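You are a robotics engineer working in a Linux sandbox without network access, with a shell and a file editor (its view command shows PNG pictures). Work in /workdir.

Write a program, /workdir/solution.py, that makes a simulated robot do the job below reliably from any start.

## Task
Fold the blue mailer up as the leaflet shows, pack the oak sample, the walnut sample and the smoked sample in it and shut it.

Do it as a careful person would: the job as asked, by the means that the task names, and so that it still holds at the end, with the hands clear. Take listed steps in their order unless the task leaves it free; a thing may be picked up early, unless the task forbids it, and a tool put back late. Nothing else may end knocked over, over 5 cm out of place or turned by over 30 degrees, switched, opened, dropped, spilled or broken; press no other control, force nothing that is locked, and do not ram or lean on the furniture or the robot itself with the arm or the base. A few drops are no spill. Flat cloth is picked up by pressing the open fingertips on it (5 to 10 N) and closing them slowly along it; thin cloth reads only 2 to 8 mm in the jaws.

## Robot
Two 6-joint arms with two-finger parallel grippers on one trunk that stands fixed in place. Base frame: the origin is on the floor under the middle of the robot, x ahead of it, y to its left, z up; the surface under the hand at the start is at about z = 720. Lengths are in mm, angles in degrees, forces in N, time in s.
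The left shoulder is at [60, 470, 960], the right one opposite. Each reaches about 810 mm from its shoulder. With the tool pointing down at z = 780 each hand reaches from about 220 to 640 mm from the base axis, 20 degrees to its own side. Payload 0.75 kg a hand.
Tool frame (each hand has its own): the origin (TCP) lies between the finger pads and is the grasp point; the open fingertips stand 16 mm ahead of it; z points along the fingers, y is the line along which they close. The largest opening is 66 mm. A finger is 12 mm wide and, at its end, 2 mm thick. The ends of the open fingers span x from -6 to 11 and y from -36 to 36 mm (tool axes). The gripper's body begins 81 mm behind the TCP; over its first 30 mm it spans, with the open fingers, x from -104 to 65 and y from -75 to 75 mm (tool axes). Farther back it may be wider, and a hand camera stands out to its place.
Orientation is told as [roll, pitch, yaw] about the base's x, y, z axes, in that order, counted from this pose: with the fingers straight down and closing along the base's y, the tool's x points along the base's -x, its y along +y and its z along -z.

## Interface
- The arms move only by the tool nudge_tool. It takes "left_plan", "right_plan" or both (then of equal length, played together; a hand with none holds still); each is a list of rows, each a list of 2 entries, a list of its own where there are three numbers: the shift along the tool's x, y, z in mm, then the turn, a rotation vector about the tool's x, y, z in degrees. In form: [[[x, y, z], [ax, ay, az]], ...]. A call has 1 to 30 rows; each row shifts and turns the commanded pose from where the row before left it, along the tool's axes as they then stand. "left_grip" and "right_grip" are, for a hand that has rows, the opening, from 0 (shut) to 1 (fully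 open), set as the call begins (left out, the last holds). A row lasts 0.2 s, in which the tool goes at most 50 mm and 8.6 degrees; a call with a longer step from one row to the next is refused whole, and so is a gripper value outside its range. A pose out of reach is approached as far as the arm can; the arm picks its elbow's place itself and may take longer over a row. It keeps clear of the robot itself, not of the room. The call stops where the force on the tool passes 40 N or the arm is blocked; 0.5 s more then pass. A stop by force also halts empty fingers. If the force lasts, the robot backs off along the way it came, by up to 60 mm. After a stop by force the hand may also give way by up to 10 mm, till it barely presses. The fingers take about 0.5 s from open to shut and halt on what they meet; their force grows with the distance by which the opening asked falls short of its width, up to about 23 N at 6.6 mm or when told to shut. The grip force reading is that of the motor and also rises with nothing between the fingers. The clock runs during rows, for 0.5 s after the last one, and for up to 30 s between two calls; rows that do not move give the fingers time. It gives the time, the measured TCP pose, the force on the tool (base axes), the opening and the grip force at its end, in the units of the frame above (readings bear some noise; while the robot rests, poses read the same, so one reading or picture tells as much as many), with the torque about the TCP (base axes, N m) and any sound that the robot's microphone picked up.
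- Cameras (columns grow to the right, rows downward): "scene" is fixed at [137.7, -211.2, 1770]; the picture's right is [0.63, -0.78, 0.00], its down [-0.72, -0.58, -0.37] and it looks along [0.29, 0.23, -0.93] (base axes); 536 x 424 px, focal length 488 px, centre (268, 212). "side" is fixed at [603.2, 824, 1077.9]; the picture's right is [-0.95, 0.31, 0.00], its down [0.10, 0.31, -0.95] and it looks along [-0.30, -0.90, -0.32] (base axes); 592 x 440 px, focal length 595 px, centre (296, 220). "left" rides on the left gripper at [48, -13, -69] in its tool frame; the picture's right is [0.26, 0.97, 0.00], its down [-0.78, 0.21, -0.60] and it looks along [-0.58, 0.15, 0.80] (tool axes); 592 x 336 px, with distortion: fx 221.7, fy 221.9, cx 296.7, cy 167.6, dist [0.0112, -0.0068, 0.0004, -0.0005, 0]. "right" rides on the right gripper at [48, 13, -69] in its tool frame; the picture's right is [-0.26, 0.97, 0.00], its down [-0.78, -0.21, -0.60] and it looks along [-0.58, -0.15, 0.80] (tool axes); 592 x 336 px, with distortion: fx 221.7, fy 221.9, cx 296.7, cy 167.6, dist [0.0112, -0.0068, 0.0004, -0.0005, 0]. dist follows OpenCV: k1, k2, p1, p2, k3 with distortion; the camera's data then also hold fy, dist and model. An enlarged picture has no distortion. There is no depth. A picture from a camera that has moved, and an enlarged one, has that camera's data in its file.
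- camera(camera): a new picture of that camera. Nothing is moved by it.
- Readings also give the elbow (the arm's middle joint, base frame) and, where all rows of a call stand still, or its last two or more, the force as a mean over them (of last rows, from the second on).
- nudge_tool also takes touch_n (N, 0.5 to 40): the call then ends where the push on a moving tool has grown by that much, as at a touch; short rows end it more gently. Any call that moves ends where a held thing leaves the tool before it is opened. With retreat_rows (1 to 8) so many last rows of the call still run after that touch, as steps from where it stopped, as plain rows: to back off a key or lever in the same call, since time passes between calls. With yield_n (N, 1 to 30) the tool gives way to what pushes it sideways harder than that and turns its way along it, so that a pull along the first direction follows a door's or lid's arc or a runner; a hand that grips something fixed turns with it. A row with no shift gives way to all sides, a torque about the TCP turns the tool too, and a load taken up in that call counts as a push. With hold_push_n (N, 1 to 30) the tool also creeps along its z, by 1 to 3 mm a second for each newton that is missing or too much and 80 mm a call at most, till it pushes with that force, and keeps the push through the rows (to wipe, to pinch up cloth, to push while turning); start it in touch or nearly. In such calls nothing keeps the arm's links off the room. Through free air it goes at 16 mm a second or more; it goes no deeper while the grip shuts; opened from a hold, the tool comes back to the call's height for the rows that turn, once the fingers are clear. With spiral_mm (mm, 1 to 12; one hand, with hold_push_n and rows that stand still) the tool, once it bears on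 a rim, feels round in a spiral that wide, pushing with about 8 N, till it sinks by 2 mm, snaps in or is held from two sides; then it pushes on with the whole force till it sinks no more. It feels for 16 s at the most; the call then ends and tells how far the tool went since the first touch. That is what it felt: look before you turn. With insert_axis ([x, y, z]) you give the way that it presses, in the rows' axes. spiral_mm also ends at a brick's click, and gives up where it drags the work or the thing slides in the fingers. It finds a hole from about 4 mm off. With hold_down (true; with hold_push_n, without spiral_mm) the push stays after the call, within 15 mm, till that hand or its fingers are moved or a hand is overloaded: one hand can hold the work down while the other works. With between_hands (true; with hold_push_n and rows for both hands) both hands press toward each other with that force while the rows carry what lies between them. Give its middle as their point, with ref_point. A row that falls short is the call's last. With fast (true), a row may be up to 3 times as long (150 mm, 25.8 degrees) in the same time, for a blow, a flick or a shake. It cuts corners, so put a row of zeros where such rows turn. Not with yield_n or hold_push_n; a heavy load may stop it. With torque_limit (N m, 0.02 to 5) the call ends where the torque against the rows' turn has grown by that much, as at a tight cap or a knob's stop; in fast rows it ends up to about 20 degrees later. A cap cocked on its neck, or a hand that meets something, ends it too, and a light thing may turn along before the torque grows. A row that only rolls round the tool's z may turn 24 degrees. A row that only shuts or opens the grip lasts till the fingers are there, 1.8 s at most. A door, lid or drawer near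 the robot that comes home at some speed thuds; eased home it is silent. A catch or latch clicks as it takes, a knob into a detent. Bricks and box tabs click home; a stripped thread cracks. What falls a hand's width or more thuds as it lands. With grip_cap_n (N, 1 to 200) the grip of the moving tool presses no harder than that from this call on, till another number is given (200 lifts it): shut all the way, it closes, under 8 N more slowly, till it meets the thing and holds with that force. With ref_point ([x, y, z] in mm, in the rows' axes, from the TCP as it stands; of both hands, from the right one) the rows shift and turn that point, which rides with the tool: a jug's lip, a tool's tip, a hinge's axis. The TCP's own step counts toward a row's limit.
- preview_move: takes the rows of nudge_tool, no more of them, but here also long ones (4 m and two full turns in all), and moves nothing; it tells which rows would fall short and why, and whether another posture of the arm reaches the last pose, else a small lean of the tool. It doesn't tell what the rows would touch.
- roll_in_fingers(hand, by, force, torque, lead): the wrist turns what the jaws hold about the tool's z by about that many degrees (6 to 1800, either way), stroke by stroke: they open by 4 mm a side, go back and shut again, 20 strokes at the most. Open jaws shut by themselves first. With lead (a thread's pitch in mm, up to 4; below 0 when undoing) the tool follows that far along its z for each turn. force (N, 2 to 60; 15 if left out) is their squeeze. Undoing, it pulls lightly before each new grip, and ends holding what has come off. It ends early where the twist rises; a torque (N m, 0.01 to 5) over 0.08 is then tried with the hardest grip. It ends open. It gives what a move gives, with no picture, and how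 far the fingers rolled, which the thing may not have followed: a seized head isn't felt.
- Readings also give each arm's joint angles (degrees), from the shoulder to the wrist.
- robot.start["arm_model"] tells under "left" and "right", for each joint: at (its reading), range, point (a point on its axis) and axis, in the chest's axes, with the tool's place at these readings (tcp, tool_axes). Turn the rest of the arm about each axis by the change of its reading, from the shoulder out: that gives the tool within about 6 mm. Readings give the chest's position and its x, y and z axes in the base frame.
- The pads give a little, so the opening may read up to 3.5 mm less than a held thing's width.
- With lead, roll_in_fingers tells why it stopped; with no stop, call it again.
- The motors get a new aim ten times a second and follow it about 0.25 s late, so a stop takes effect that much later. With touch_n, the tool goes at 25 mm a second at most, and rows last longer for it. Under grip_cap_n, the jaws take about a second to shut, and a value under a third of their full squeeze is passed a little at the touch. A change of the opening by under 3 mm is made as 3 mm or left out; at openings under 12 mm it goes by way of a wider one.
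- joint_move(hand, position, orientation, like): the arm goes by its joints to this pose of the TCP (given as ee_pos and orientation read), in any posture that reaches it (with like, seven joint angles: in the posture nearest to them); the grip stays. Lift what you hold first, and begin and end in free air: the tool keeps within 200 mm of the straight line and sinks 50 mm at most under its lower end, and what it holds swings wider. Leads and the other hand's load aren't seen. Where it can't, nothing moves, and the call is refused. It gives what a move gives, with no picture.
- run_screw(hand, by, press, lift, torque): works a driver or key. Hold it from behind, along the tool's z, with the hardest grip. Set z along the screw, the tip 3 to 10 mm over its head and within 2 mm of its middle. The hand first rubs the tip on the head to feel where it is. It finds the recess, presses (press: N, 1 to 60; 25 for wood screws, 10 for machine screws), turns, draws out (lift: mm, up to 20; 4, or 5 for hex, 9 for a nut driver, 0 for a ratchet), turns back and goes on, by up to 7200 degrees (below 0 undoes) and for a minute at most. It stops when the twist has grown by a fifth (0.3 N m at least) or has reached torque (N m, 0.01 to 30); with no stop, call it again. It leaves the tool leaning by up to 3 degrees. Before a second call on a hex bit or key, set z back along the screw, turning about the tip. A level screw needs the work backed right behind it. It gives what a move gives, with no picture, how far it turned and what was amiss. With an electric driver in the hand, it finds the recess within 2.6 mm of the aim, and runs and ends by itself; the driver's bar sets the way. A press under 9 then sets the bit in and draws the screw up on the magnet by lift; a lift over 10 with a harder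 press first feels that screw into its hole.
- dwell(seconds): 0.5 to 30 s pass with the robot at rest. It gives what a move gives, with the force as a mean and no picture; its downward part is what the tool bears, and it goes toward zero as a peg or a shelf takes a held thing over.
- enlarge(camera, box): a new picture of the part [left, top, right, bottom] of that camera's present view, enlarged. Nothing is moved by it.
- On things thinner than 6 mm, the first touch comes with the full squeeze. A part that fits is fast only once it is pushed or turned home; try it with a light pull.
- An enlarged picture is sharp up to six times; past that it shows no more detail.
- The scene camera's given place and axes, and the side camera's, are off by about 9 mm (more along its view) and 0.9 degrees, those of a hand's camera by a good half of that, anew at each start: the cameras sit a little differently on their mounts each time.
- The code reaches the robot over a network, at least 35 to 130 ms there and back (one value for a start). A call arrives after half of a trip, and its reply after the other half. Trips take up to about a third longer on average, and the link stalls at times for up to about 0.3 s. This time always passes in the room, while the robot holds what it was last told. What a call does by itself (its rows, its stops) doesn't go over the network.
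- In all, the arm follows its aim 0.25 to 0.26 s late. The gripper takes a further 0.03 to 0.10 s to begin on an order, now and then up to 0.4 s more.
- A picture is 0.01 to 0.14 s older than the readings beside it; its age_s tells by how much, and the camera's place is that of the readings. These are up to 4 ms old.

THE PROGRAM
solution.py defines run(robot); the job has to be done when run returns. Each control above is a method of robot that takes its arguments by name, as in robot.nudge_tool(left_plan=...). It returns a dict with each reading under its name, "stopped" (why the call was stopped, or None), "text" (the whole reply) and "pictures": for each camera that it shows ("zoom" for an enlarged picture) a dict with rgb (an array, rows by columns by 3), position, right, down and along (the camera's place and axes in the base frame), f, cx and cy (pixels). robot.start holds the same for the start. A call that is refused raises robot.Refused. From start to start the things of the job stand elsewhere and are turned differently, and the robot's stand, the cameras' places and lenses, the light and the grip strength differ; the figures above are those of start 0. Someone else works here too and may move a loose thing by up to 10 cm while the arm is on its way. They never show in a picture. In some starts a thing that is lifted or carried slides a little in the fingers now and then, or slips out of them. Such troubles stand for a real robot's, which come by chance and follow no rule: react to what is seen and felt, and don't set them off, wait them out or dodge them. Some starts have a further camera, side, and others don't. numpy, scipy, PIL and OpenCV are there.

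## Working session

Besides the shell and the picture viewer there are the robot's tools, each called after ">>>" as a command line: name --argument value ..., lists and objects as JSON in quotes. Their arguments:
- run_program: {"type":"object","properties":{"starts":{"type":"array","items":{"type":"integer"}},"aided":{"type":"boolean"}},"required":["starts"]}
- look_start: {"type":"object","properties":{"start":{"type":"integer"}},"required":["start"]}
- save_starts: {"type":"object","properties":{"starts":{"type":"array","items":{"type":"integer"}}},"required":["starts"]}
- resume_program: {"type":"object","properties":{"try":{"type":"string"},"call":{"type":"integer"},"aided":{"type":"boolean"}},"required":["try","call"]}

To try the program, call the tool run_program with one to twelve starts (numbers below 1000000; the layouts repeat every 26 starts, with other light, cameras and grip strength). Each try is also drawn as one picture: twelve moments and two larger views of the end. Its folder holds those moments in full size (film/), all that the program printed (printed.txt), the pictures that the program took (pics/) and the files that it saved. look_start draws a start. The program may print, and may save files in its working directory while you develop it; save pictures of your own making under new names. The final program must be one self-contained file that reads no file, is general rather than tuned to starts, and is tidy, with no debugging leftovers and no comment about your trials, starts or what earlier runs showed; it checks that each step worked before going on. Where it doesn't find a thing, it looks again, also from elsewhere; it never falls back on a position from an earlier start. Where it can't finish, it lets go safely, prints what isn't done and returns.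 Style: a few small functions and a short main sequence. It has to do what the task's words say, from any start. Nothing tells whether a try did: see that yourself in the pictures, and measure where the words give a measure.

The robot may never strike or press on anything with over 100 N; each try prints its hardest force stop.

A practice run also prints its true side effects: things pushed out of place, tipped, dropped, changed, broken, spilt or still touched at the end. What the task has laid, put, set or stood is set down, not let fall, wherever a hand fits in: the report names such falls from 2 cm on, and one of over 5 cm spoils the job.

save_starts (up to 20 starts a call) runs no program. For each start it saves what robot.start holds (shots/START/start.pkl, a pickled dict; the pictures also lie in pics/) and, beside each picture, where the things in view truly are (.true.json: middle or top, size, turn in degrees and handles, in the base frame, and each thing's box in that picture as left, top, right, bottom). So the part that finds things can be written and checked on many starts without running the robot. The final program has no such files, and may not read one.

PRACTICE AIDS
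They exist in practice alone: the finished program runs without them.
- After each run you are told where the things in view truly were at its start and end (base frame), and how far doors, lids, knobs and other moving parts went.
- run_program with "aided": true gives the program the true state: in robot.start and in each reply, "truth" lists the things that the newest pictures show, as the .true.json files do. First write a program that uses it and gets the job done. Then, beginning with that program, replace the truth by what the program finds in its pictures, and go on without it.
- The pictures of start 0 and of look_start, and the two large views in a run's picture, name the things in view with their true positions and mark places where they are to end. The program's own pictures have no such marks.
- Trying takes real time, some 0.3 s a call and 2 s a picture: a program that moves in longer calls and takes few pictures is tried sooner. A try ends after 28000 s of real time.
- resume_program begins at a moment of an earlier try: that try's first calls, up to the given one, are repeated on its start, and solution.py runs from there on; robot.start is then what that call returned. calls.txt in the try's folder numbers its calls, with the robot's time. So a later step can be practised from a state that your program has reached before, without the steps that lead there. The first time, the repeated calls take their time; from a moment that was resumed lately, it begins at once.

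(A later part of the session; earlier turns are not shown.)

```bash
cd /workdir; cat dev/common.py
```

```text
def park(rig):
    rig.move({n:flat_pose(340,0,-90)@for_hand(n,aimed((300,0,230),twist=-45)) for n in HANDS},speed=40)
def calib(rig,eyes):
    park(rig)
    v=eyes.view('scene'); eyes.mailer,score=find_blank(v)
    for name in HANDS:
        arm=rig.arms[name]; first=True
        for p in (aimed((60,10,130),twist=-45),aimed((40,10,55),twist=-45),aimed((100,30,70),twist=0),aimed((110,30,70),30,0,0),aimed((150,20,70),45,0,0),aimed((110,30,80),30,0,-60),aimed((80,30,90),20,60,-80),aimed((60,0,70),twist=-90)):
            rig.move({name:eyes.mailer.place@for_hand(name,p)},speed=30); rig.settle(name)
            if not first and name not in eyes.tips_seen: eyes.tips_seen[name]=eyes.find_fingertips(name)
            ok=eyes.sight(name,(15,4) if first else (5,2)); r=eyes.calibrate(); first=False
            if not ok: say('sight failed')
        park(rig)
    v=eyes.view('scene'); say('scene cam',locate_camera(v,eyes.mailer,eyes.mailer.place[:3,3],(15,1.5))); eyes.scene=v.camera
def checkpoint(rig,eyes,name):
    st=dict(arms={n:a.__dict__ for n,a in rig.arms.items()},eyes={k:v for k,v in eyes.__dict__.items() if k not in('rig','mailer')},mailer=eyes.mailer.__dict__,pics=rig.pics,start=rig.start0,extra={k:v for k,v in rig.__dict__.items() if k not in('robot','arms','pics','start0')})
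    st['calls']=rig.robot.calls; pickle.dump(st,open('ck_%s.pkl'%(name or rig.robot.calls),'wb'))
    if name: say('CHECKPOINT',name,'call',rig.robot.calls)
def begin(robot,ck=None,calls=None):
    spy=Spy(robot)
    if ck is None:
        rig=Rig(spy); rig.pics=robot.start['pictures']; rig.start0=robot.start; rig.base=0; return rig,Eyes(rig)
    st=pickle.load(open(ck,'rb')); spy.start=st['start']; rig=Rig(spy); eyes=Eyes(rig); rig.__dict__.update(st['extra']); rig.pics=st['pics']; rig.start0=st['start']
    for n,a in rig.arms.items(): a.__dict__.update(st['arms'][n])
    eyes.__dict__.update(st['eyes']); eyes.mailer=Mailer(None); eyes.mailer.__dict__.update(st['mailer']); spy.calls=calls or st.get('calls',0)
    return rig,eyes
def err(rig,eyes,n):
    a=rig.arms[n]; I=inverse(eyes.mailer.place); say('   ',n,'at',(I@a.tip())[:3,3],'err',(I@a.tip())[:3,3]-(I@a.aim())[:3,3],'F',I[:3,:3]@a.force)
class X:
    """experiment helper; poses/forces are given as for the right hand in the mailer frame"""
    def __init__(s,rig,eyes): s.rig=rig; s.eyes=eyes
    def go(s,speed=15,F={},grips=None,**p):
        P=s.eyes.mailer.place
        s.rig.move({n:[P@for_hand(n,x) for x in (v if isinstance(v,list) else [v])] for n,v in p.items()},speed,grips,{n:(np.reshape(f,(-1,3))*(HANDS[n],1,1))@P[:3,:3].T for n,f in F.items()})
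    def at(s,n): return for_hand(n,inverse(s.eyes.mailer.place)@s.rig.arms[n].tip())
    def err(s,*ns):
        for n in ns: err(s.rig,s.eyes,n)
    def shot(s,t,half=170,at=(0,0,50),cams=('side','scene')): snap(s.rig,s.eyes.mailer,t,half,cams,at); checkpoint(s.rig,s.eyes,None)
def cs(a): return np.cos(np.radians(a)),np.sin(np.radians(a))
def hold(x,n,u,v,force=18,lean=30,twist=0,w=0):
    x.go(30,**{n:[aimed((u,v,90),lean,0,twist),aimed((u,v,14),lean,0,twist)]},grips={n:w}); x.rig.settle(n)
    x.go(3,**{n:aimed((u,v,2+6*np.sin(np.radians(lean))),lean,0,twist)})
    x.rig.press(n,np.array((0,0,-force)))
def press(x,n,F): x.rig.press(n,x.eyes.mailer.place[:3,:3]@(np.array(F,float)*(HANDS[n],1,1)))

def catch(x,n,panel,point,out,twist,lean,tilt,tops,push=7,lift=3,off=4,cams=('side',),at=(60,100,30),half=170):
    rig=x.rig; o=heading(out); P=np.array([*point,0.3]); w=66
    f=lambda p: finger(p,out,twist,lean,tilt,w)
    tipnow=lambda: carry(x.at(n),inverse(f((0,0,0)))[:3,3])
    x.go(30,**{n:[f(P+off*o+(0,0,60)),f(P+off*o+(0,0,8))]},grips={n:w}); rig.settle(n,within=0.8)
    x.go(3,**{n:f(P+off*o)}); say('landed',tipnow()-P)
    x.go(1,**{n:f(P)},F={n:-push*o}); d=tipnow()-P; say('butted',d,d@o); x.err('left','right')
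    a0=0
    for top in tops:
        A=np.linspace(a0,top,6)[1:]; a0=top
        x.go(4,**{n:[f(swung(panel,P,a)) for a in A]},F={n:[swung(panel,P-push*o+(0,0,lift*min(a/10,1)),a)-swung(panel,P,a) for a in A]}); x.err(n); x.shot('lift%d'%top,half,at,cams)
    return f,P
def retruth(x):
    """dev only: take the mailer's change of place from the truth"""
    rig=x.rig; rig.picture('side'); now=rig.robot.place()
    if not hasattr(rig,'tfix'): rig.tfix=rig.place0@inverse(flat_pose(312,-28,-84))
    x.eyes.mailer.place=rig.tfix@now
def drag(x,n,to,force=6):
    rig=x.rig; a=rig.arms[n]; P=x.eyes.mailer.place; T=to@inverse(P)@a.aim(); d=unit(T[:3,3]-a.aim()[:3,3])
    rig.press(n,np.array((0,0,-force)))
    rig.move({n:[between(a.aim(),T,0.1),T]},8,pushes={n:(0,0,-force)+0.5*force*d}); rig.press(n,np.array((0,0,-force)))
    retruth(x); say('dragged',x.eyes.mailer.place[:3,3],yaw_of(x.eyes.mailer.place))
def unhold(x,n,up=80):
    x.rig.press(n,np.zeros(3)); x.rig.move({n:pose((0,0,up))@x.rig.arms[n].aim()},20)
def safe(fn):
    def run(robot):
        try: fn(robot)
        except Trouble as e: say('TROUBLE',str(e)[:200]); print('TROUBLE',str(e)[:100])
    return run
def ang(x,tag=''):
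    x.rig.picture('side'); r=x.rig.robot; say('#%d'%r.calls,tag,r.angles(),[r.truth['blue mailer'][k] for k in('centre','yaw','tilt')] if 'blue mailer' in r.fresh else ''); checkpoint(x.rig,x.eyes,None)
def earpose(panel,e,m,s=38,r=22,lean=45):
    sv=1 if 'back' in panel else -1
    F=m.bent({panel:e}).frames()[panel]; p=carry(inverse(m.place)@F,(85+s,sv*(51.5+r),-5))
    y=np.interp(e,(0,150),(5,-30) if sv>0 else (-10,10))
    return aimed(p,lean,y,y), (inverse(m.place)@F)[:3,2]
def sweep(x,n,g,F,a0,a1,speed=10,step=12):
    A=np.linspace(a0,a1,int(abs(a1-a0)/step)+2)[1:]
    x.go(speed,**{n:[g(a) for a in A]},F={n:[F(a) if F else (0,0,0) for a in A]})
def hold2(x,n,p,force,w,z0=100):
    up=lambda z: pose((0,0,z))@p
    x.go(30,**{n:[up(z0),up(9)]},grips={n:w}); x.rig.settle(n); x.go(3,**{n:p}); press(x,n,(0,0,-force)); retruth(x)
def ear(x,n,which,r=16):
    m=x.eyes.mailer; panel='right %s ear'%which; g=lambda e: earpose(panel,e,m,r=r)[0]; F=lambda e: 1.5*earpose(panel,e,m)[1]
    x.go(30,**{n:[aimed((200,0,100),45),pose((60,0,15))@g(-50)]},grips={n:0}); x.go(10,**{n:g(-50)})
    sweep(x,n,g,F,-50,153,6); x.rig.robot.dwell(seconds=5); ang(x,'held')
    sweep(x,n,g,None,153,70); x.go(15,**{n:pose((70,0,20))@g(70)}); ang(x,'rel')

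def holdin(x,n,u=18,v=-8,force=15,w=0):
    p=aimed((u,v,4.5),18,-30,-180); x.go(30,**{n:[aimed((170,-20,130),18,-25,-90),pose((0,0,100))@p]},grips={n:w}); hold2(x,n,p,force,w)
def tap(x,n,sv):
    g=lambda u,v: aimed((u,sv*v,42),52)
    x.go(20,**{n:[g(140,20),g(140,95),g(70,92)]},grips={n:0}); x.go(6,**{n:g(70,59)},F={n:(0,-sv*1.5,0)}); ang(x,'tapped')
    x.go(10,**{n:[g(70,85),g(140,85)]},F={n:(0,0,0)}); ang(x,'rel')
def raise_side(x,n,v=-17):
    rig=x.rig; x.go(30,**{n:aimed((220,v,100),15,0,-90)})
    f,P=catch(x,n,'right outer',(215,v),0,-90,15,0,(30,),push=5,lift=1.5,cams=())
    x.go(5,**{n:[f(swung('right outer',P,a)) for a in(20,12)]},F={n:[(-3,0,0),(0,0,0)]})
    x.go(5,**{n:[f(swung('right outer',P+(12,0,0),a)) for a in(12,1)]}); ang(x,'rel')
    g=lambda a: finger(swung('right outer',P+(-5-min(a,60)/5,0,-1),a),0,-90,15+a/6,a/5,66)
    x.go(4,**{n:g(1)}); sweep(x,n,g,lambda a:(-1.5*cs(a)[1],0,1.2*cs(a)[0]),1,92); rig.robot.dwell(seconds=4); x.shot('up',130,(70,0,60))
    sweep(x,n,g,None,92,42); x.go(20,**{n:pose((30,0,60))@g(42)}); ang(x,'rel')
def roll_side(x,n,v=-8):
    rig=x.rig
    g=lambda u,z,lean,w: finger((u,v,z),180,-90,-lean,20,w)
    pl=lambda a: swung('right outer',(190,v,-4),a)[::2]
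    x.go(20,**{n:[g(230,140,20,50),g(225,65,25,50)]},grips={n:50})
    x.go(8,**{n:[g(*pl(a),30,50) for a in(32,50,65,80,90)]},F={n:(-1,0,0)})
    arc=lambda p,d=38: (85-d*cs(p)[1]+4*cs(p)[0],63+d*cs(p)[0]+4*cs(p)[1])
    x.go(6,**{n:[g(*arc(p),30,50) for p in(15,30,45)]},F={n:(-2,0,-1)}); x.shot('p45',110,(70,0,60))
    x.go(6,**{n:[g(*arc(p),30,50) for p in(60,75,90,100)]},F={n:(-1,0,-3)}); x.shot('p100',110,(70,0,60))
    o='left' if n=='right' else 'right'; unhold(x,o,10); x.go(20,**{o:[pose((20,0,80))@x.at(o),pose((150,0,110))@x.at(o)]}); x.shot('free',110,(70,0,60))
    x.go(4,**{n:[g(43,48,15,50),g(42,35,0,50)]},F={n:(0,0,-3)}); x.shot('p120',110,(70,0,60))
    for w,z in((38,26),(26,20),(14,18)):
        x.go(4,**{n:g(91-w,z,0,w)},F={n:(0,0,-1)},grips={n:w}); rig.grip({n:w},2); x.err(n); x.shot('w%d'%w,110,(70,0,60),('side',))
    x.go(4,**{n:g(85,18,0,0)},F={n:(0,0,0)},grips={n:0}); rig.grip({n:0},5); say('width',rig.arms[n].width); x.shot('shut',110,(70,0,60),('side',))
    rig.grip({n:30},3); x.go(10,**{n:g(70,90,0,30)}); x.shot('done',110,(70,0,60))
def ear2(x,n,which,r=16,s=32,top=153,hold=5):
    m=x.eyes.mailer; panel='right %s ear'%which; sv=1 if which=='back' else -1
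    def g(e):
        F=inverse(m.place)@m.bent({panel:e}).frames()[panel]; y=np.interp(e,(-30,60,150),(5,-22,-35)) if sv>0 else np.interp(e,(0,150),(-10,2))
        return aimed(carry(F,(85+s,sv*(51.5+r),-5)),45,y,y)
    F=lambda e: 1.5*earpose(panel,e,m)[1]
    x.go(30,**{n:[aimed((200,0,100),45),pose((60,0,15))@g(-50)]},grips={n:0}); x.go(10,**{n:g(-50)})
    sweep(x,n,g,F,-50,top,6); x.rig.robot.dwell(seconds=hold); ang(x,'held')
    sweep(x,n,g,None,top,70); x.go(15,**{n:pose((70,0,20))@g(70)}); ang(x,'rel')
def backtap(x,n,top=98):
    b=lambda a: finger(swung('back',(95,178,-1),a),90,0,10,25,50)
    x.go(30,**{n:[aimed((220,60,150),25),pose((70,0,0))@b(60)]},grips={n:50}); x.go(10,**{n:b(60)})
    sweep(x,n,b,lambda a:(0,-1,0),60,top,6); ang(x,'tapped')
    sweep(x,n,b,None,top,74,2); x.go(20,**{n:pose((80,0,0))@b(70)}); ang(x,'rel')
def pinch_front(x,n,u=48,z=36,force=10):
    p=aimed((u,-51.5,z),18,0,-180)
    x.go(30,**{n:[aimed((190,-60,140),18,0,-90),pose((-5,0,70))@p]},grips={n:40}); x.go(10,**{n:p}); x.rig.settle(n); x.rig.grip({n:0},5); say('pinch',x.rig.arms[n].width); press(x,n,(0,0,-force))
def roll2(x,n,v=-6,tilt=-12,L=12,tw=90):
    rig=x.rig
    g=lambda u,z,lean,w: finger((u,v,z),180,tw,-lean,tilt,w)
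    x.go(25,**{n:[aimed((250,-20,150),5,0,0),g(215,140,5,60),g(205,75,L,60)]},grips={n:60})
    x.go(8,**{n:[g(*p,L,60) for p in((165,82),(140,95),(110,105),(94,103))]},F={n:(-1,0,0)}); ang(x,'upright')
    arc=lambda p,d=38: (85-d*cs(p)[1]+4*cs(p)[0],63+d*cs(p)[0]+4*cs(p)[1])
    x.go(6,**{n:[g(*arc(p),L,60) for p in(15,30,45)]},F={n:(-2,0,-1)}); x.shot('p45',110,(70,0,60),('side',))
    o='left' if n=='right' else 'right'
    x.go(6,**{n:[g(*arc(p),L,60) for p in(60,75)]},F={n:(-1,0,-3)}); ang(x,'p75')
    press(x,o,(0,0,0)); rig.grip({o:30},3); x.go(20,**{o:[pose((5,0,60))@x.at(o),pose((150,0,110))@x.at(o)]}); ang(x,'free')
    x.go(4,**{n:[g(*arc(90),L,60),g(43,48,8,60),g(42,35,0,60)]},F={n:(0,0,-3)}); x.shot('p120',110,(70,0,60))
    for w,z in((40,28),(26,24),(14,24)):
        x.go(4,**{n:g(91-w,z,0,w)},F={n:(0,0,-1)},grips={n:w}); x.err(n); ang(x,'w%d'%w)
    x.go(4,**{n:g(85,24,0,0)},F={n:(0,0,0)},grips={n:0}); rig.grip({n:0},5); say('width',rig.arms[n].width); x.shot('shut',110,(70,0,60),('side',))
    rig.grip({n:30},3); x.shot('open',110,(70,0,60))
def other(n): return 'left' if n=='right' else 'right'
def raise2(x,n,v=-12,L=35):
    rig=x.rig; o=other(n); P=np.array((215,v,0.)); held=rig.arms[o].aim()
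    def g(a,d=0):
        lean=np.interp(a,(0,90),(L,25)); h=np.interp(a,(0,30,70),(9,10,20))
        return finger(swung('right outer',P,a)+(d-h*cs(lean)[1],0,-h*cs(lean)[0]),0,-90,lean,0,66)
    press(x,o,(0,0,0)); rig.move({o:pose((0,0,16))@held},4); ang(x,'lifted')
    x.go(30,**{n:[aimed((240,-20,130),25,0,-60),pose((0,0,70))@g(5,18),pose((0,0,8))@g(5,18)]},grips={n:66}); rig.settle(n)
    x.go(4,**{n:[g(5,18),g(5,-2)]}); x.err(n); ang(x,'under')
    x.go(4,**{n:g(9,-2)},F={n:(-1,0,1)}); ang(x,'9')
    rig.move({o:held},4); press(x,o,(0,0,-10)); ang(x,'down')
    F=lambda a:(-1.5,0,1.2*cs(a)[0])
    sweep(x,n,lambda a:g(a,-2),F,9,45); ang(x,'45'); sweep(x,n,lambda a:g(a,-2),F,45,90); ang(x,'up')
    sweep(x,n,g,None,90,42); x.go(20,**{n:[pose((30,0,20))@g(42),aimed((240,-20,150),5,0,0)]}); ang(x,'rel')
def roll3(x,n,v=-6,tilt=-12,L=12,tw=90):
    rig=x.rig; o=other(n)
    g=lambda u,z,lean,w: finger((u,v,z),180,tw,-lean,tilt,w)
    x.go(25,**{n:[g(205,150,5,60),g(205,75,L,60)]},grips={n:60})
    arc=lambda p,d=38: (85-d*cs(p)[1]+4*cs(p)[0],63+d*cs(p)[0]+4*cs(p)[1])
    x.go(8,**{n:[g(*p,L,60) for p in((165,82),(140,95),(110,105),(94,103))]},F={n:(-1,0,0)})
    x.go(6,**{n:[g(*arc(p),L,60) for p in(15,30,45,60,75)]},F={n:(-1.5,0,-2)}); ang(x,'p75')
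    press(x,o,(0,0,0)); rig.grip({o:30},3); x.go(20,**{o:[pose((5,0,60))@x.at(o),pose((150,0,110))@x.at(o)]})
    x.go(4,**{n:[g(*arc(90),L,60),g(43,48,8,60),g(42,35,0,60)]},F={n:(0,0,-2)}); ang(x,'p120')
    for w in(46,34,22):
        x.go(4,**{n:g(91-w,33,0,w)},F={n:(0,0,0)},grips={n:w})
    ang(x,'w22')
    x.go(2,**{n:g(85,33,0,0)},grips={n:0}); rig.grip({n:0},3); say('width',rig.arms[n].width); ang(x,'shut')
    rig.grip({n:0},4,grip_cap_n=7); say('width',rig.arms[n].width)
    x.go(1.5,**{n:g(85,12,0,0)},F={n:(0,0,-3)}); x.err(n); ang(x,'slid')
    press(x,n,(0,0,0)); rig.grip({n:40},3,grip_cap_n=200); x.go(10,**{n:g(62,85,0,40)}); x.shot('open',110,(0,0,60))
def squeeze(x,n,v=-6,tilt=-12,z=14):
    rig=x.rig; g=lambda u,z,lean,w: finger((u,v,z),180,90,-lean,tilt,w)
    for w,h in((48,36),(38,27),(28,19),(20,z)):
        x.go(4,**{n:g(90-w,h,0,w)},F={n:(0,0,0)},grips={n:w}); ang(x,'w%d'%w)
    x.go(2,**{n:g(85,z,0,0)},grips={n:0}); rig.grip({n:0},3); say('width',rig.arms[n].width); x.err(n); ang(x,'shut')
    rig.grip({n:0},4,grip_cap_n=7); say('width',rig.arms[n].width)
    x.go(1,**{n:g(85,4,0,0)},F={n:(0,0,-8)}); x.err(n); ang(x,'slid')
    press(x,n,(0,0,0)); rig.grip({n:62},4,grip_cap_n=200); x.go(10,**{n:[g(40,z,0,62),g(40,85,0,62)]}); x.shot('open',110,(0,0,60))
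def track_to(rig,n,path,q6=None):
    a=rig.arms[n]; j=a.goal; last=a.aim()
    for T in path:
        for s in np.linspace(0,1,12)[1:]:
            j=a.joints_for(between(last,T,s),j)
            if j is None or j[4]<8: return None
        last=T
    return j
def jgo(rig,goals,step=5,grips=None):
    """joint-space move"""
    N=int(np.ceil(max(np.abs((j-rig.arms[n].goal)/(0.8,0.8,1,1.4,1.4,1.6)).max() for n,j in goals.items())/step*1.6))+1
    rig.send({n:[rig.arms[n].row_to(q,np.zeros(3)) for q in np.linspace(rig.arms[n].goal,j,N+1)[1:]] for n,j in goals.items()},grips or {})
def best_joints(a,T,q6s=(-130,-45,45,130)):
    out=[]
    for q6 in q6s:
        j=np.array([np.degrees(np.arctan2(T[1,3]-a.points[0][1],T[0,3]-a.points[0][0]))*-HANDS[a.name]*-1,25,80,0,70,q6]); j[0]=a.rest[0]
        j=a.joints_for(T,j)
        if j is not None and j[4]>8 and abs(j[5])<168: out.append(j)
    return out[0] if out else None
def pack(x,name,level,truth=None):
    rig=x.rig; t=truth or rig.robot.truth[name+' sample']; n='left' if t['centre'][1]>0 else 'right'; a=rig.arms[n]
    G=for_hand(n,aimed((0,-2,5),18,-90,90)); opts=[]
    for yaw in(t['yaw']-90,t['yaw']+90):
        P=getattr(rig,'tfix',np.eye(4))@flat_pose(*t['centre'][:2],yaw)@G; j=best_joints(a,P)
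        if j is not None: opts.append((j[2],P))
    P=max(opts,key=lambda o:o[0])[1]; up=lambda T,z: pose((0,0,z))@T
    jgo(rig,{n:best_joints(a,up(P,110))},grips={n:62}); rig.move({n:up(P,25)},20); rig.settle(n); rig.move({n:P},6); rig.grip({n:0},5); say(name,'width',a.width)
    rig.move({n:up(P,100)},15)
    Q=x.eyes.mailer.place@pose((0,2.5,3+16*level))@G
    jgo(rig,{n:best_joints(a,x.eyes.mailer.place@pose((230*HANDS[n],-10,100))@G)}); rig.move({n:up(Q,90-16*level)},25); rig.move({n:up(Q,5)},10); rig.settle(n); rig.move({n:up(Q,-1)},2); x.err(n)
    rig.grip({n:48},4); rig.move({n:up(Q,100-16*level)},15); ang(x,'placed'); say(rig.robot.truth.get(name+' sample'))
    x.go(30,**{n:aimed((250,-10,120),18,-90,90)})
def tuckpose(tau,d=36,u=54,lam=0,lean=80):
    """side pinch on the tuck; closing axis = tuck normal"""
    F=Mailer(np.eye(4),{'back':90,'lid':lam,'tuck':tau}).frames()['tuck']
    R=np.column_stack([(0,1,0),(0,0,-1),(-1,0,0)])
    return F@pose((u,212+d,1.5),R)
def bend_tuck(x,n='right',top=120):
    rig=x.rig; a=rig.arms[n]; P=x.eyes.mailer.place
    j=a.joints_for(P@for_hand(n,pose((110,0,30))@tuckpose(0)),np.array([28,38,105,115,73,35.]))
    x.go(30,**{n:aimed((260,0,190),15,0,0)}); jgo(rig,{n:j},grips={n:44})
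    x.go(15,**{n:[pose((70,0,8))@tuckpose(0),tuckpose(0)]}); rig.settle(n); rig.grip({n:0},5); say('width',a.width); x.shot('tuck0',150,(0,20,120))
    sweep(x,n,tuckpose,None,0,top,10); rig.robot.dwell(seconds=5); x.shot('tuck120',150,(0,20,120))
    sweep(x,n,tuckpose,None,top,72,10); rig.grip({n:20},4); x.go(15,**{n:[pose((40,0,0))@tuckpose(72),pose((130,0,30))@tuckpose(72)]}); x.shot('tuckrel',150,(0,20,120))
    jgo(rig,{n:best_joints(a,P@for_hand(n,aimed((260,0,170),25,0,0)))})
def pinch2(x,n,u=20,z=47,lean=8,force=8):
    p=aimed((u,-51.5,z),lean,0,-180)
    jto(x,n,aimed((220,-60,110),15,0,-180)); x.go(30,**{n:[aimed((110,-65,90),12,0,-180),pose((0,-3,35))@p]},grips={n:24}); x.go(10,**{n:p}); x.rig.settle(n); x.rig.grip({n:0},5); say('pinch',x.rig.arms[n].width); press(x,n,(0,0,-force))
def unpinch(x,n):
    press(x,n,(0,0,0)); x.rig.grip({n:20},3); x.go(20,**{n:[pose((0,-4,35))@x.at(n),aimed((110,-70,90),12,0,-180),aimed((220,-60,110),15,0,-180)]})
def wing(x,n,top=153,s=36,a=58):
    m=x.eyes.mailer
    def g(e):
        F=inverse(m.place)@m.bent({'right wing':e}).frames()['right wing']; y=np.interp(e,(-30,60,150),(15,0,-20))
        return aimed(carry(F,(77+s,112.4+a,-5)),65,y,y)
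    F=lambda e: 1.5*(inverse(m.place)@m.bent({'right wing':e}).frames()['right wing'])[:3,2]
    jto(x,n,pose((110,0,10))@g(-40),0); x.go(10,**{n:g(-40)})
    sweep(x,n,g,F,-40,top,6); x.err(n); ang(x,'swept'); x.rig.insist(n,unit(x.rig.arms[n].push),10); x.err(n); say(x.rig.arms[n].push); x.rig.robot.dwell(seconds=5); x.err(n); x.shot('held',130,(0,20,100),('scene',))
    sweep(x,n,g,None,top,70); x.go(15,**{n:pose((80,0,0))@g(70)}); ang(x,'rel')
def vee(lam,tau,tilt,w=None,d=25,e=25,lean=None,on='both'):
    F=Mailer(np.eye(4),{'back':90,'lid':lam,'tuck':tau}).frames(); A=carry(F['tuck'],(15,212+d,0)); B=carry(F['lid'],(15,212-e,0))
    if lean is None: lean=np.degrees(np.arctan2(B[2]-A[2],B[1]-A[1]))
    if on=='tuck': return finger(A,-90,0,lean,tilt,w)
    if on=='lid': return finger(B,90,0,-lean,tilt,w)
    w=np.linalg.norm(A-B); return finger(A,-90,0,lean,tilt,w),w
def close_lid(x,n='right',t0=72):
    rig=x.rig
    g=lambda lam: vee(lam,t0+min(max(lam,0),10)*0.6,np.interp(lam,(0,50),(25,12)),56,lean=0,on='tuck')
    jto(x,n,aimed((220,20,200),25,0,0)); x.go(30,**{n:[pose((0,0,30))@g(0)]},grips={n:56}); rig.settle(n)
    x.go(4,**{n:g(0)}); sweep(x,n,g,None,0,25,5); x.shot('l25',130,(0,0,80)); sweep(x,n,g,None,25,48,5); x.shot('l48',130,(0,0,80))
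    for lam,tau,tilt in((49,80,12),(50,92,10),(50,105,8),(50,118,6)):
        p,w=vee(lam,tau,tilt); x.go(3,**{n:p},grips={n:w}); rig.grip({n:w},1); x.err(n); ang(x,'w%.0f'%w)
    x.shot('squeezed',130,(0,0,80))
    x.go(2,**{n:[vee(l,118,4)[0] for l in(55,60)]}); x.shot('entered',130,(0,0,80))
    lean=29; p=lambda lam,w: vee(lam,100,np.interp(lam,(60,90),(4,12)),w,lean=np.interp(lam,(60,90),(lean,5)),on='lid')
    x.go(3,**{n:p(61,36)},grips={n:36}); rig.grip({n:36},1); ang(x,'w36')
    x.go(3,**{n:p(64,48)},grips={n:48}); ang(x,'w48')
    x.go(3,**{n:[p(l,48) for l in(70,80,90)]},F={n:(0,0,-3)}); x.err(n); ang(x,'90'); press(x,n,(0,0,-10)); rig.robot.dwell(seconds=5); x.shot('pressed',130,(0,0,80))
    press(x,n,(0,0,0)); x.go(3,**{n:pose((0,0,20))@p(90,48)}); x.go(20,**{n:[pose((0,0,70))@p(90,48),aimed((250,0,150),15,0,0)]}); x.shot('off',130,(0,0,60)); rig.robot.dwell(seconds=10); ang(x,'later')
def jto(x,n,p,w=None): x.rig.travel({n:x.eyes.mailer.place@for_hand(n,p)},None if w is None else {n:w})
def frontpose(): return aimed((46,-51.5,49),37,0,0)
def pinch3(x,n,force=8):
    p=frontpose()
    jto(x,n,pose((130,-10,50))@p,26); x.go(20,**{n:[pose((30,0,40))@p,pose((13,0,26))@p]}); x.rig.settle(n); x.go(8,**{n:p}); x.rig.grip({n:0},5); say('pinch',x.rig.arms[n].width); press(x,n,(0,0,-force))
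def unpinch3(x,n):
    p=frontpose(); press(x,n,(0,0,0)); x.rig.grip({n:22},3); x.go(20,**{n:[pose((13,0,26))@p,pose((30,0,40))@p,pose((150,-10,50))@p]})
def wing(x,n,top=155,s=38,a=58,f=3):
    m=x.eyes.mailer; I=inverse(m.place)
    fr=lambda e: I@m.bent({'right wing':e,'lid':np.interp(e,(-20,10,70,130),(0,7,7,-2))}).frames()['right wing']
    def g(e):
        y=np.interp(e,(-30,60,150),(15,0,-20)); return aimed(carry(fr(e),(77+s,112.4+a,-5)),65,y,y)
    F=lambda e: np.interp(e,(-20,10,150),(0,0.7*f,f))*fr(e)[:3,2]
    jto(x,n,pose((110,0,10))@g(-40),0); x.go(10,**{n:g(-40)})
    for e0,e1 in((-40,45),(45,90),(90,125),(125,top)): sweep(x,n,g,F,e0,e1,6); x.err(n); ang(x,'e%d'%e1)
    x.rig.insist(n,unit(x.rig.arms[n].push),8); x.err(n); say(x.rig.arms[n].push); x.rig.robot.dwell(seconds=5); x.err(n); x.shot('held',130,(0,20,100),('scene',))
    sweep(x,n,g,None,top,70); x.go(15,**{n:pose((80,0,0))@g(70)}); ang(x,'rel')
def vee2(lam,tau,tilt,rho,d=25):
    e=d*cs(180-tau-rho)[0]/cs(rho)[0]
    return vee(lam,tau,tilt,d=d,e=e)
def vgrip(x,n,t0=65,tq=120):
    rig=x.rig; tilt=lambda lam: np.interp(lam,(0,60),(25,8))
    p=vee(0,t0,tilt(0),56,e=14,lean=-15,on='lid'); jto(x,n,aimed((200,30,200),25,0,0)); x.go(30,**{n:[pose((10,6,34))@p]},grips={n:56}); rig.settle(n); x.go(6,**{n:p}); x.shot('straddle',130,(0,0,100),('side',))
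    for tau,d in((90,36),(105,32),(tq,27)):
        p,w=vee2(0,tau,tilt(0),18,d); x.go(3,**{n:p},grips={n:w}); rig.grip({n:w},1); x.err(n); ang(x,'w%.0f'%w)
    x.shot('squeezed',130,(0,0,100),('side',)); press(x,n,(0,0,-5))
    g=lambda lam: vee2(lam,tq,tilt(lam),np.interp(lam,(0,60),(18,28)),np.interp(lam,(0,60),(27,25)))[0]
    for l0,l1 in((0,15),(15,30),(30,48),(48,63)):
        sweep(x,n,g,lambda l:(0,-1.5*cs(l)[0],-np.interp(l,(20,50),(5,2))),l0,l1,4,6); x.err(n); x.shot('l%d'%l1,130,(0,0,80),('side',))
def lid_home(x,n):
    rig=x.rig; p=lambda lam,w: vee(lam,100,np.interp(lam,(60,90),(8,12)),w,lean=np.interp(lam,(63,90),(33,5)),on='lid')
    x.go(3,**{n:p(64,36)},grips={n:36}); rig.grip({n:36},1); ang(x,'w36')
    x.go(3,**{n:p(67,48)},grips={n:48}); ang(x,'w48')
    x.go(3,**{n:[p(l,48) for l in(70,80,90)]},F={n:(0,0,-3)}); x.err(n); x.shot('90',130,(0,0,60),('side',)); press(x,n,(0,0,-10)); rig.robot.dwell(seconds=5); x.shot('pressed',130,(0,0,60),('side',))
    press(x,n,(0,0,0)); x.go(3,**{n:pose((0,0,20))@p(90,48)}); x.go(20,**{n:[pose((0,0,90))@p(90,48),aimed((250,0,170),15,0,0)]}); x.shot('off',130,(0,0,60)); rig.robot.dwell(seconds=10); ang(x,'later')
def wing(x,n,top=153,a=47,f=3):
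    m=x.eyes.mailer; I=inverse(m.place)
    fr=lambda e: I@m.bent({'right wing':e,'lid':np.interp(e,(-20,10,55,90,130),(0,11,11,4,-3))}).frames()['right wing']
    def g(e):
        y=np.interp(e,(-30,60,150),(15,0,-20)); return aimed(carry(fr(e),(77+np.interp(e,(40,110),(43,38)),112.4+a,-5)),65,y,y)
    F=lambda e: np.interp(e,(-20,10,150),(0,f,f))*fr(e)[:3,2]
    jto(x,n,pose((110,0,10))@g(-40),0); x.go(10,**{n:g(-40)})
    for e0,e1 in((-40,30),(30,60),(60,90),(90,125),(125,top)): sweep(x,n,g,F,e0,e1,6); x.err(n); ang(x,'e%d'%e1)
    x.rig.insist(n,unit(x.rig.arms[n].push),8); x.rig.robot.dwell(seconds=5); x.err(n); ang(x,'held')
    sweep(x,n,g,None,top,70); x.go(15,**{n:pose((80,0,0))@g(70)}); ang(x,'rel')
def holdtop(x,n,v=-12,force=15):
    p=finger((86,v,63.5),0,90,40,0,0)
    jto(x,n,pose((90,0,50))@p,0); x.go(20,**{n:pose((6,0,10))@p}); x.rig.settle(n); x.go(3,**{n:[pose((0,0,4))@p,p]}); press(x,n,(0,0,-force)); x.err(n)
def crease_lid(x,n,top=80):
    g=lambda l: finger(carry(Mailer(np.eye(4),{'back':90,'lid':l}).frames()['lid'],(20,192,-2)),90,0,np.interp(l,(0,60),(12,0)),np.interp(l,(0,80),(25,18)),0)
    jto(x,n,aimed((200,80,170),25,0,0),0); x.go(20,**{n:g(-14)})
    for l0,l1 in((-14,25),(25,50),(50,top)): sweep(x,n,g,lambda l:(0,-2*cs(l)[0],-2*cs(l)[1]-1),l0,l1,5,6); x.err(n); x.shot('l%d'%l1,130,(0,0,80),('side',))
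    x.rig.robot.dwell(seconds=5); ang(x,'held'); sweep(x,n,g,None,top,30,6); x.go(20,**{n:pose((10,10,40))@g(30)}); x.shot('rel',130,(0,0,80))
def tuck_in(x,n,t0=65,tq=122,l0=50,tilt=18,u=22):
    rig=x.rig; S=pose((u-15,0,0))
    V=lambda lam,tau: (lambda p,w:(S@p,w))(*vee(lam,tau,tilt,d=np.interp(tau,(t0,tq),(36,27)),e=22))
    p,w=V(l0,t0); x.go(20,**{n:[pose((0,0,35))@p,pose((0,0,8))@p]},grips={n:w}); rig.settle(n); x.go(3,**{n:p}); x.shot('straddle',130,(0,0,80),('side',))
    for tau in(80,95,108,tq):
        p,w=V(l0,tau); x.go(3,**{n:p},grips={n:w},F={n:(0,0,-1.5)}); rig.grip({n:w},1); x.err(n); ang(x,'w%.0f'%w)
    x.shot('squeezed',130,(0,0,80),('side',))
    for l in(57,64): x.go(3,**{n:V(l,tq)[0]}); x.err(n); x.shot('l%d'%l,130,(0,0,80),('side',))
    P=lambda lam,w: S@vee(lam,100,tilt,w,e=22,lean=np.interp(lam,(64,90),(30,5)),on='lid')
    x.go(3,**{n:P(66,38)},grips={n:38}); rig.grip({n:38},1); ang(x,'w38')
    x.go(3,**{n:P(70,50)},grips={n:50}); x.shot('w50',130,(0,0,80),('side',))
    x.go(3,**{n:[P(l,50) for l in(75,82,90)]},F={n:(0,0,-3)}); x.err(n); x.shot('90',130,(0,0,60),('side',)); press(x,n,(0,0,-10)); rig.robot.dwell(seconds=5); x.err(n); x.shot('pressed',130,(0,0,60),('side',))
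    press(x,n,(0,0,0)); x.go(2,**{n:pose((0,0,20))@P(90,50)}); x.go(20,**{n:[pose((0,0,90))@P(90,50),aimed((250,0,170),15,0,0)]}); x.shot('off',130,(0,0,60)); rig.robot.dwell(seconds=20); ang(x,'later')
```

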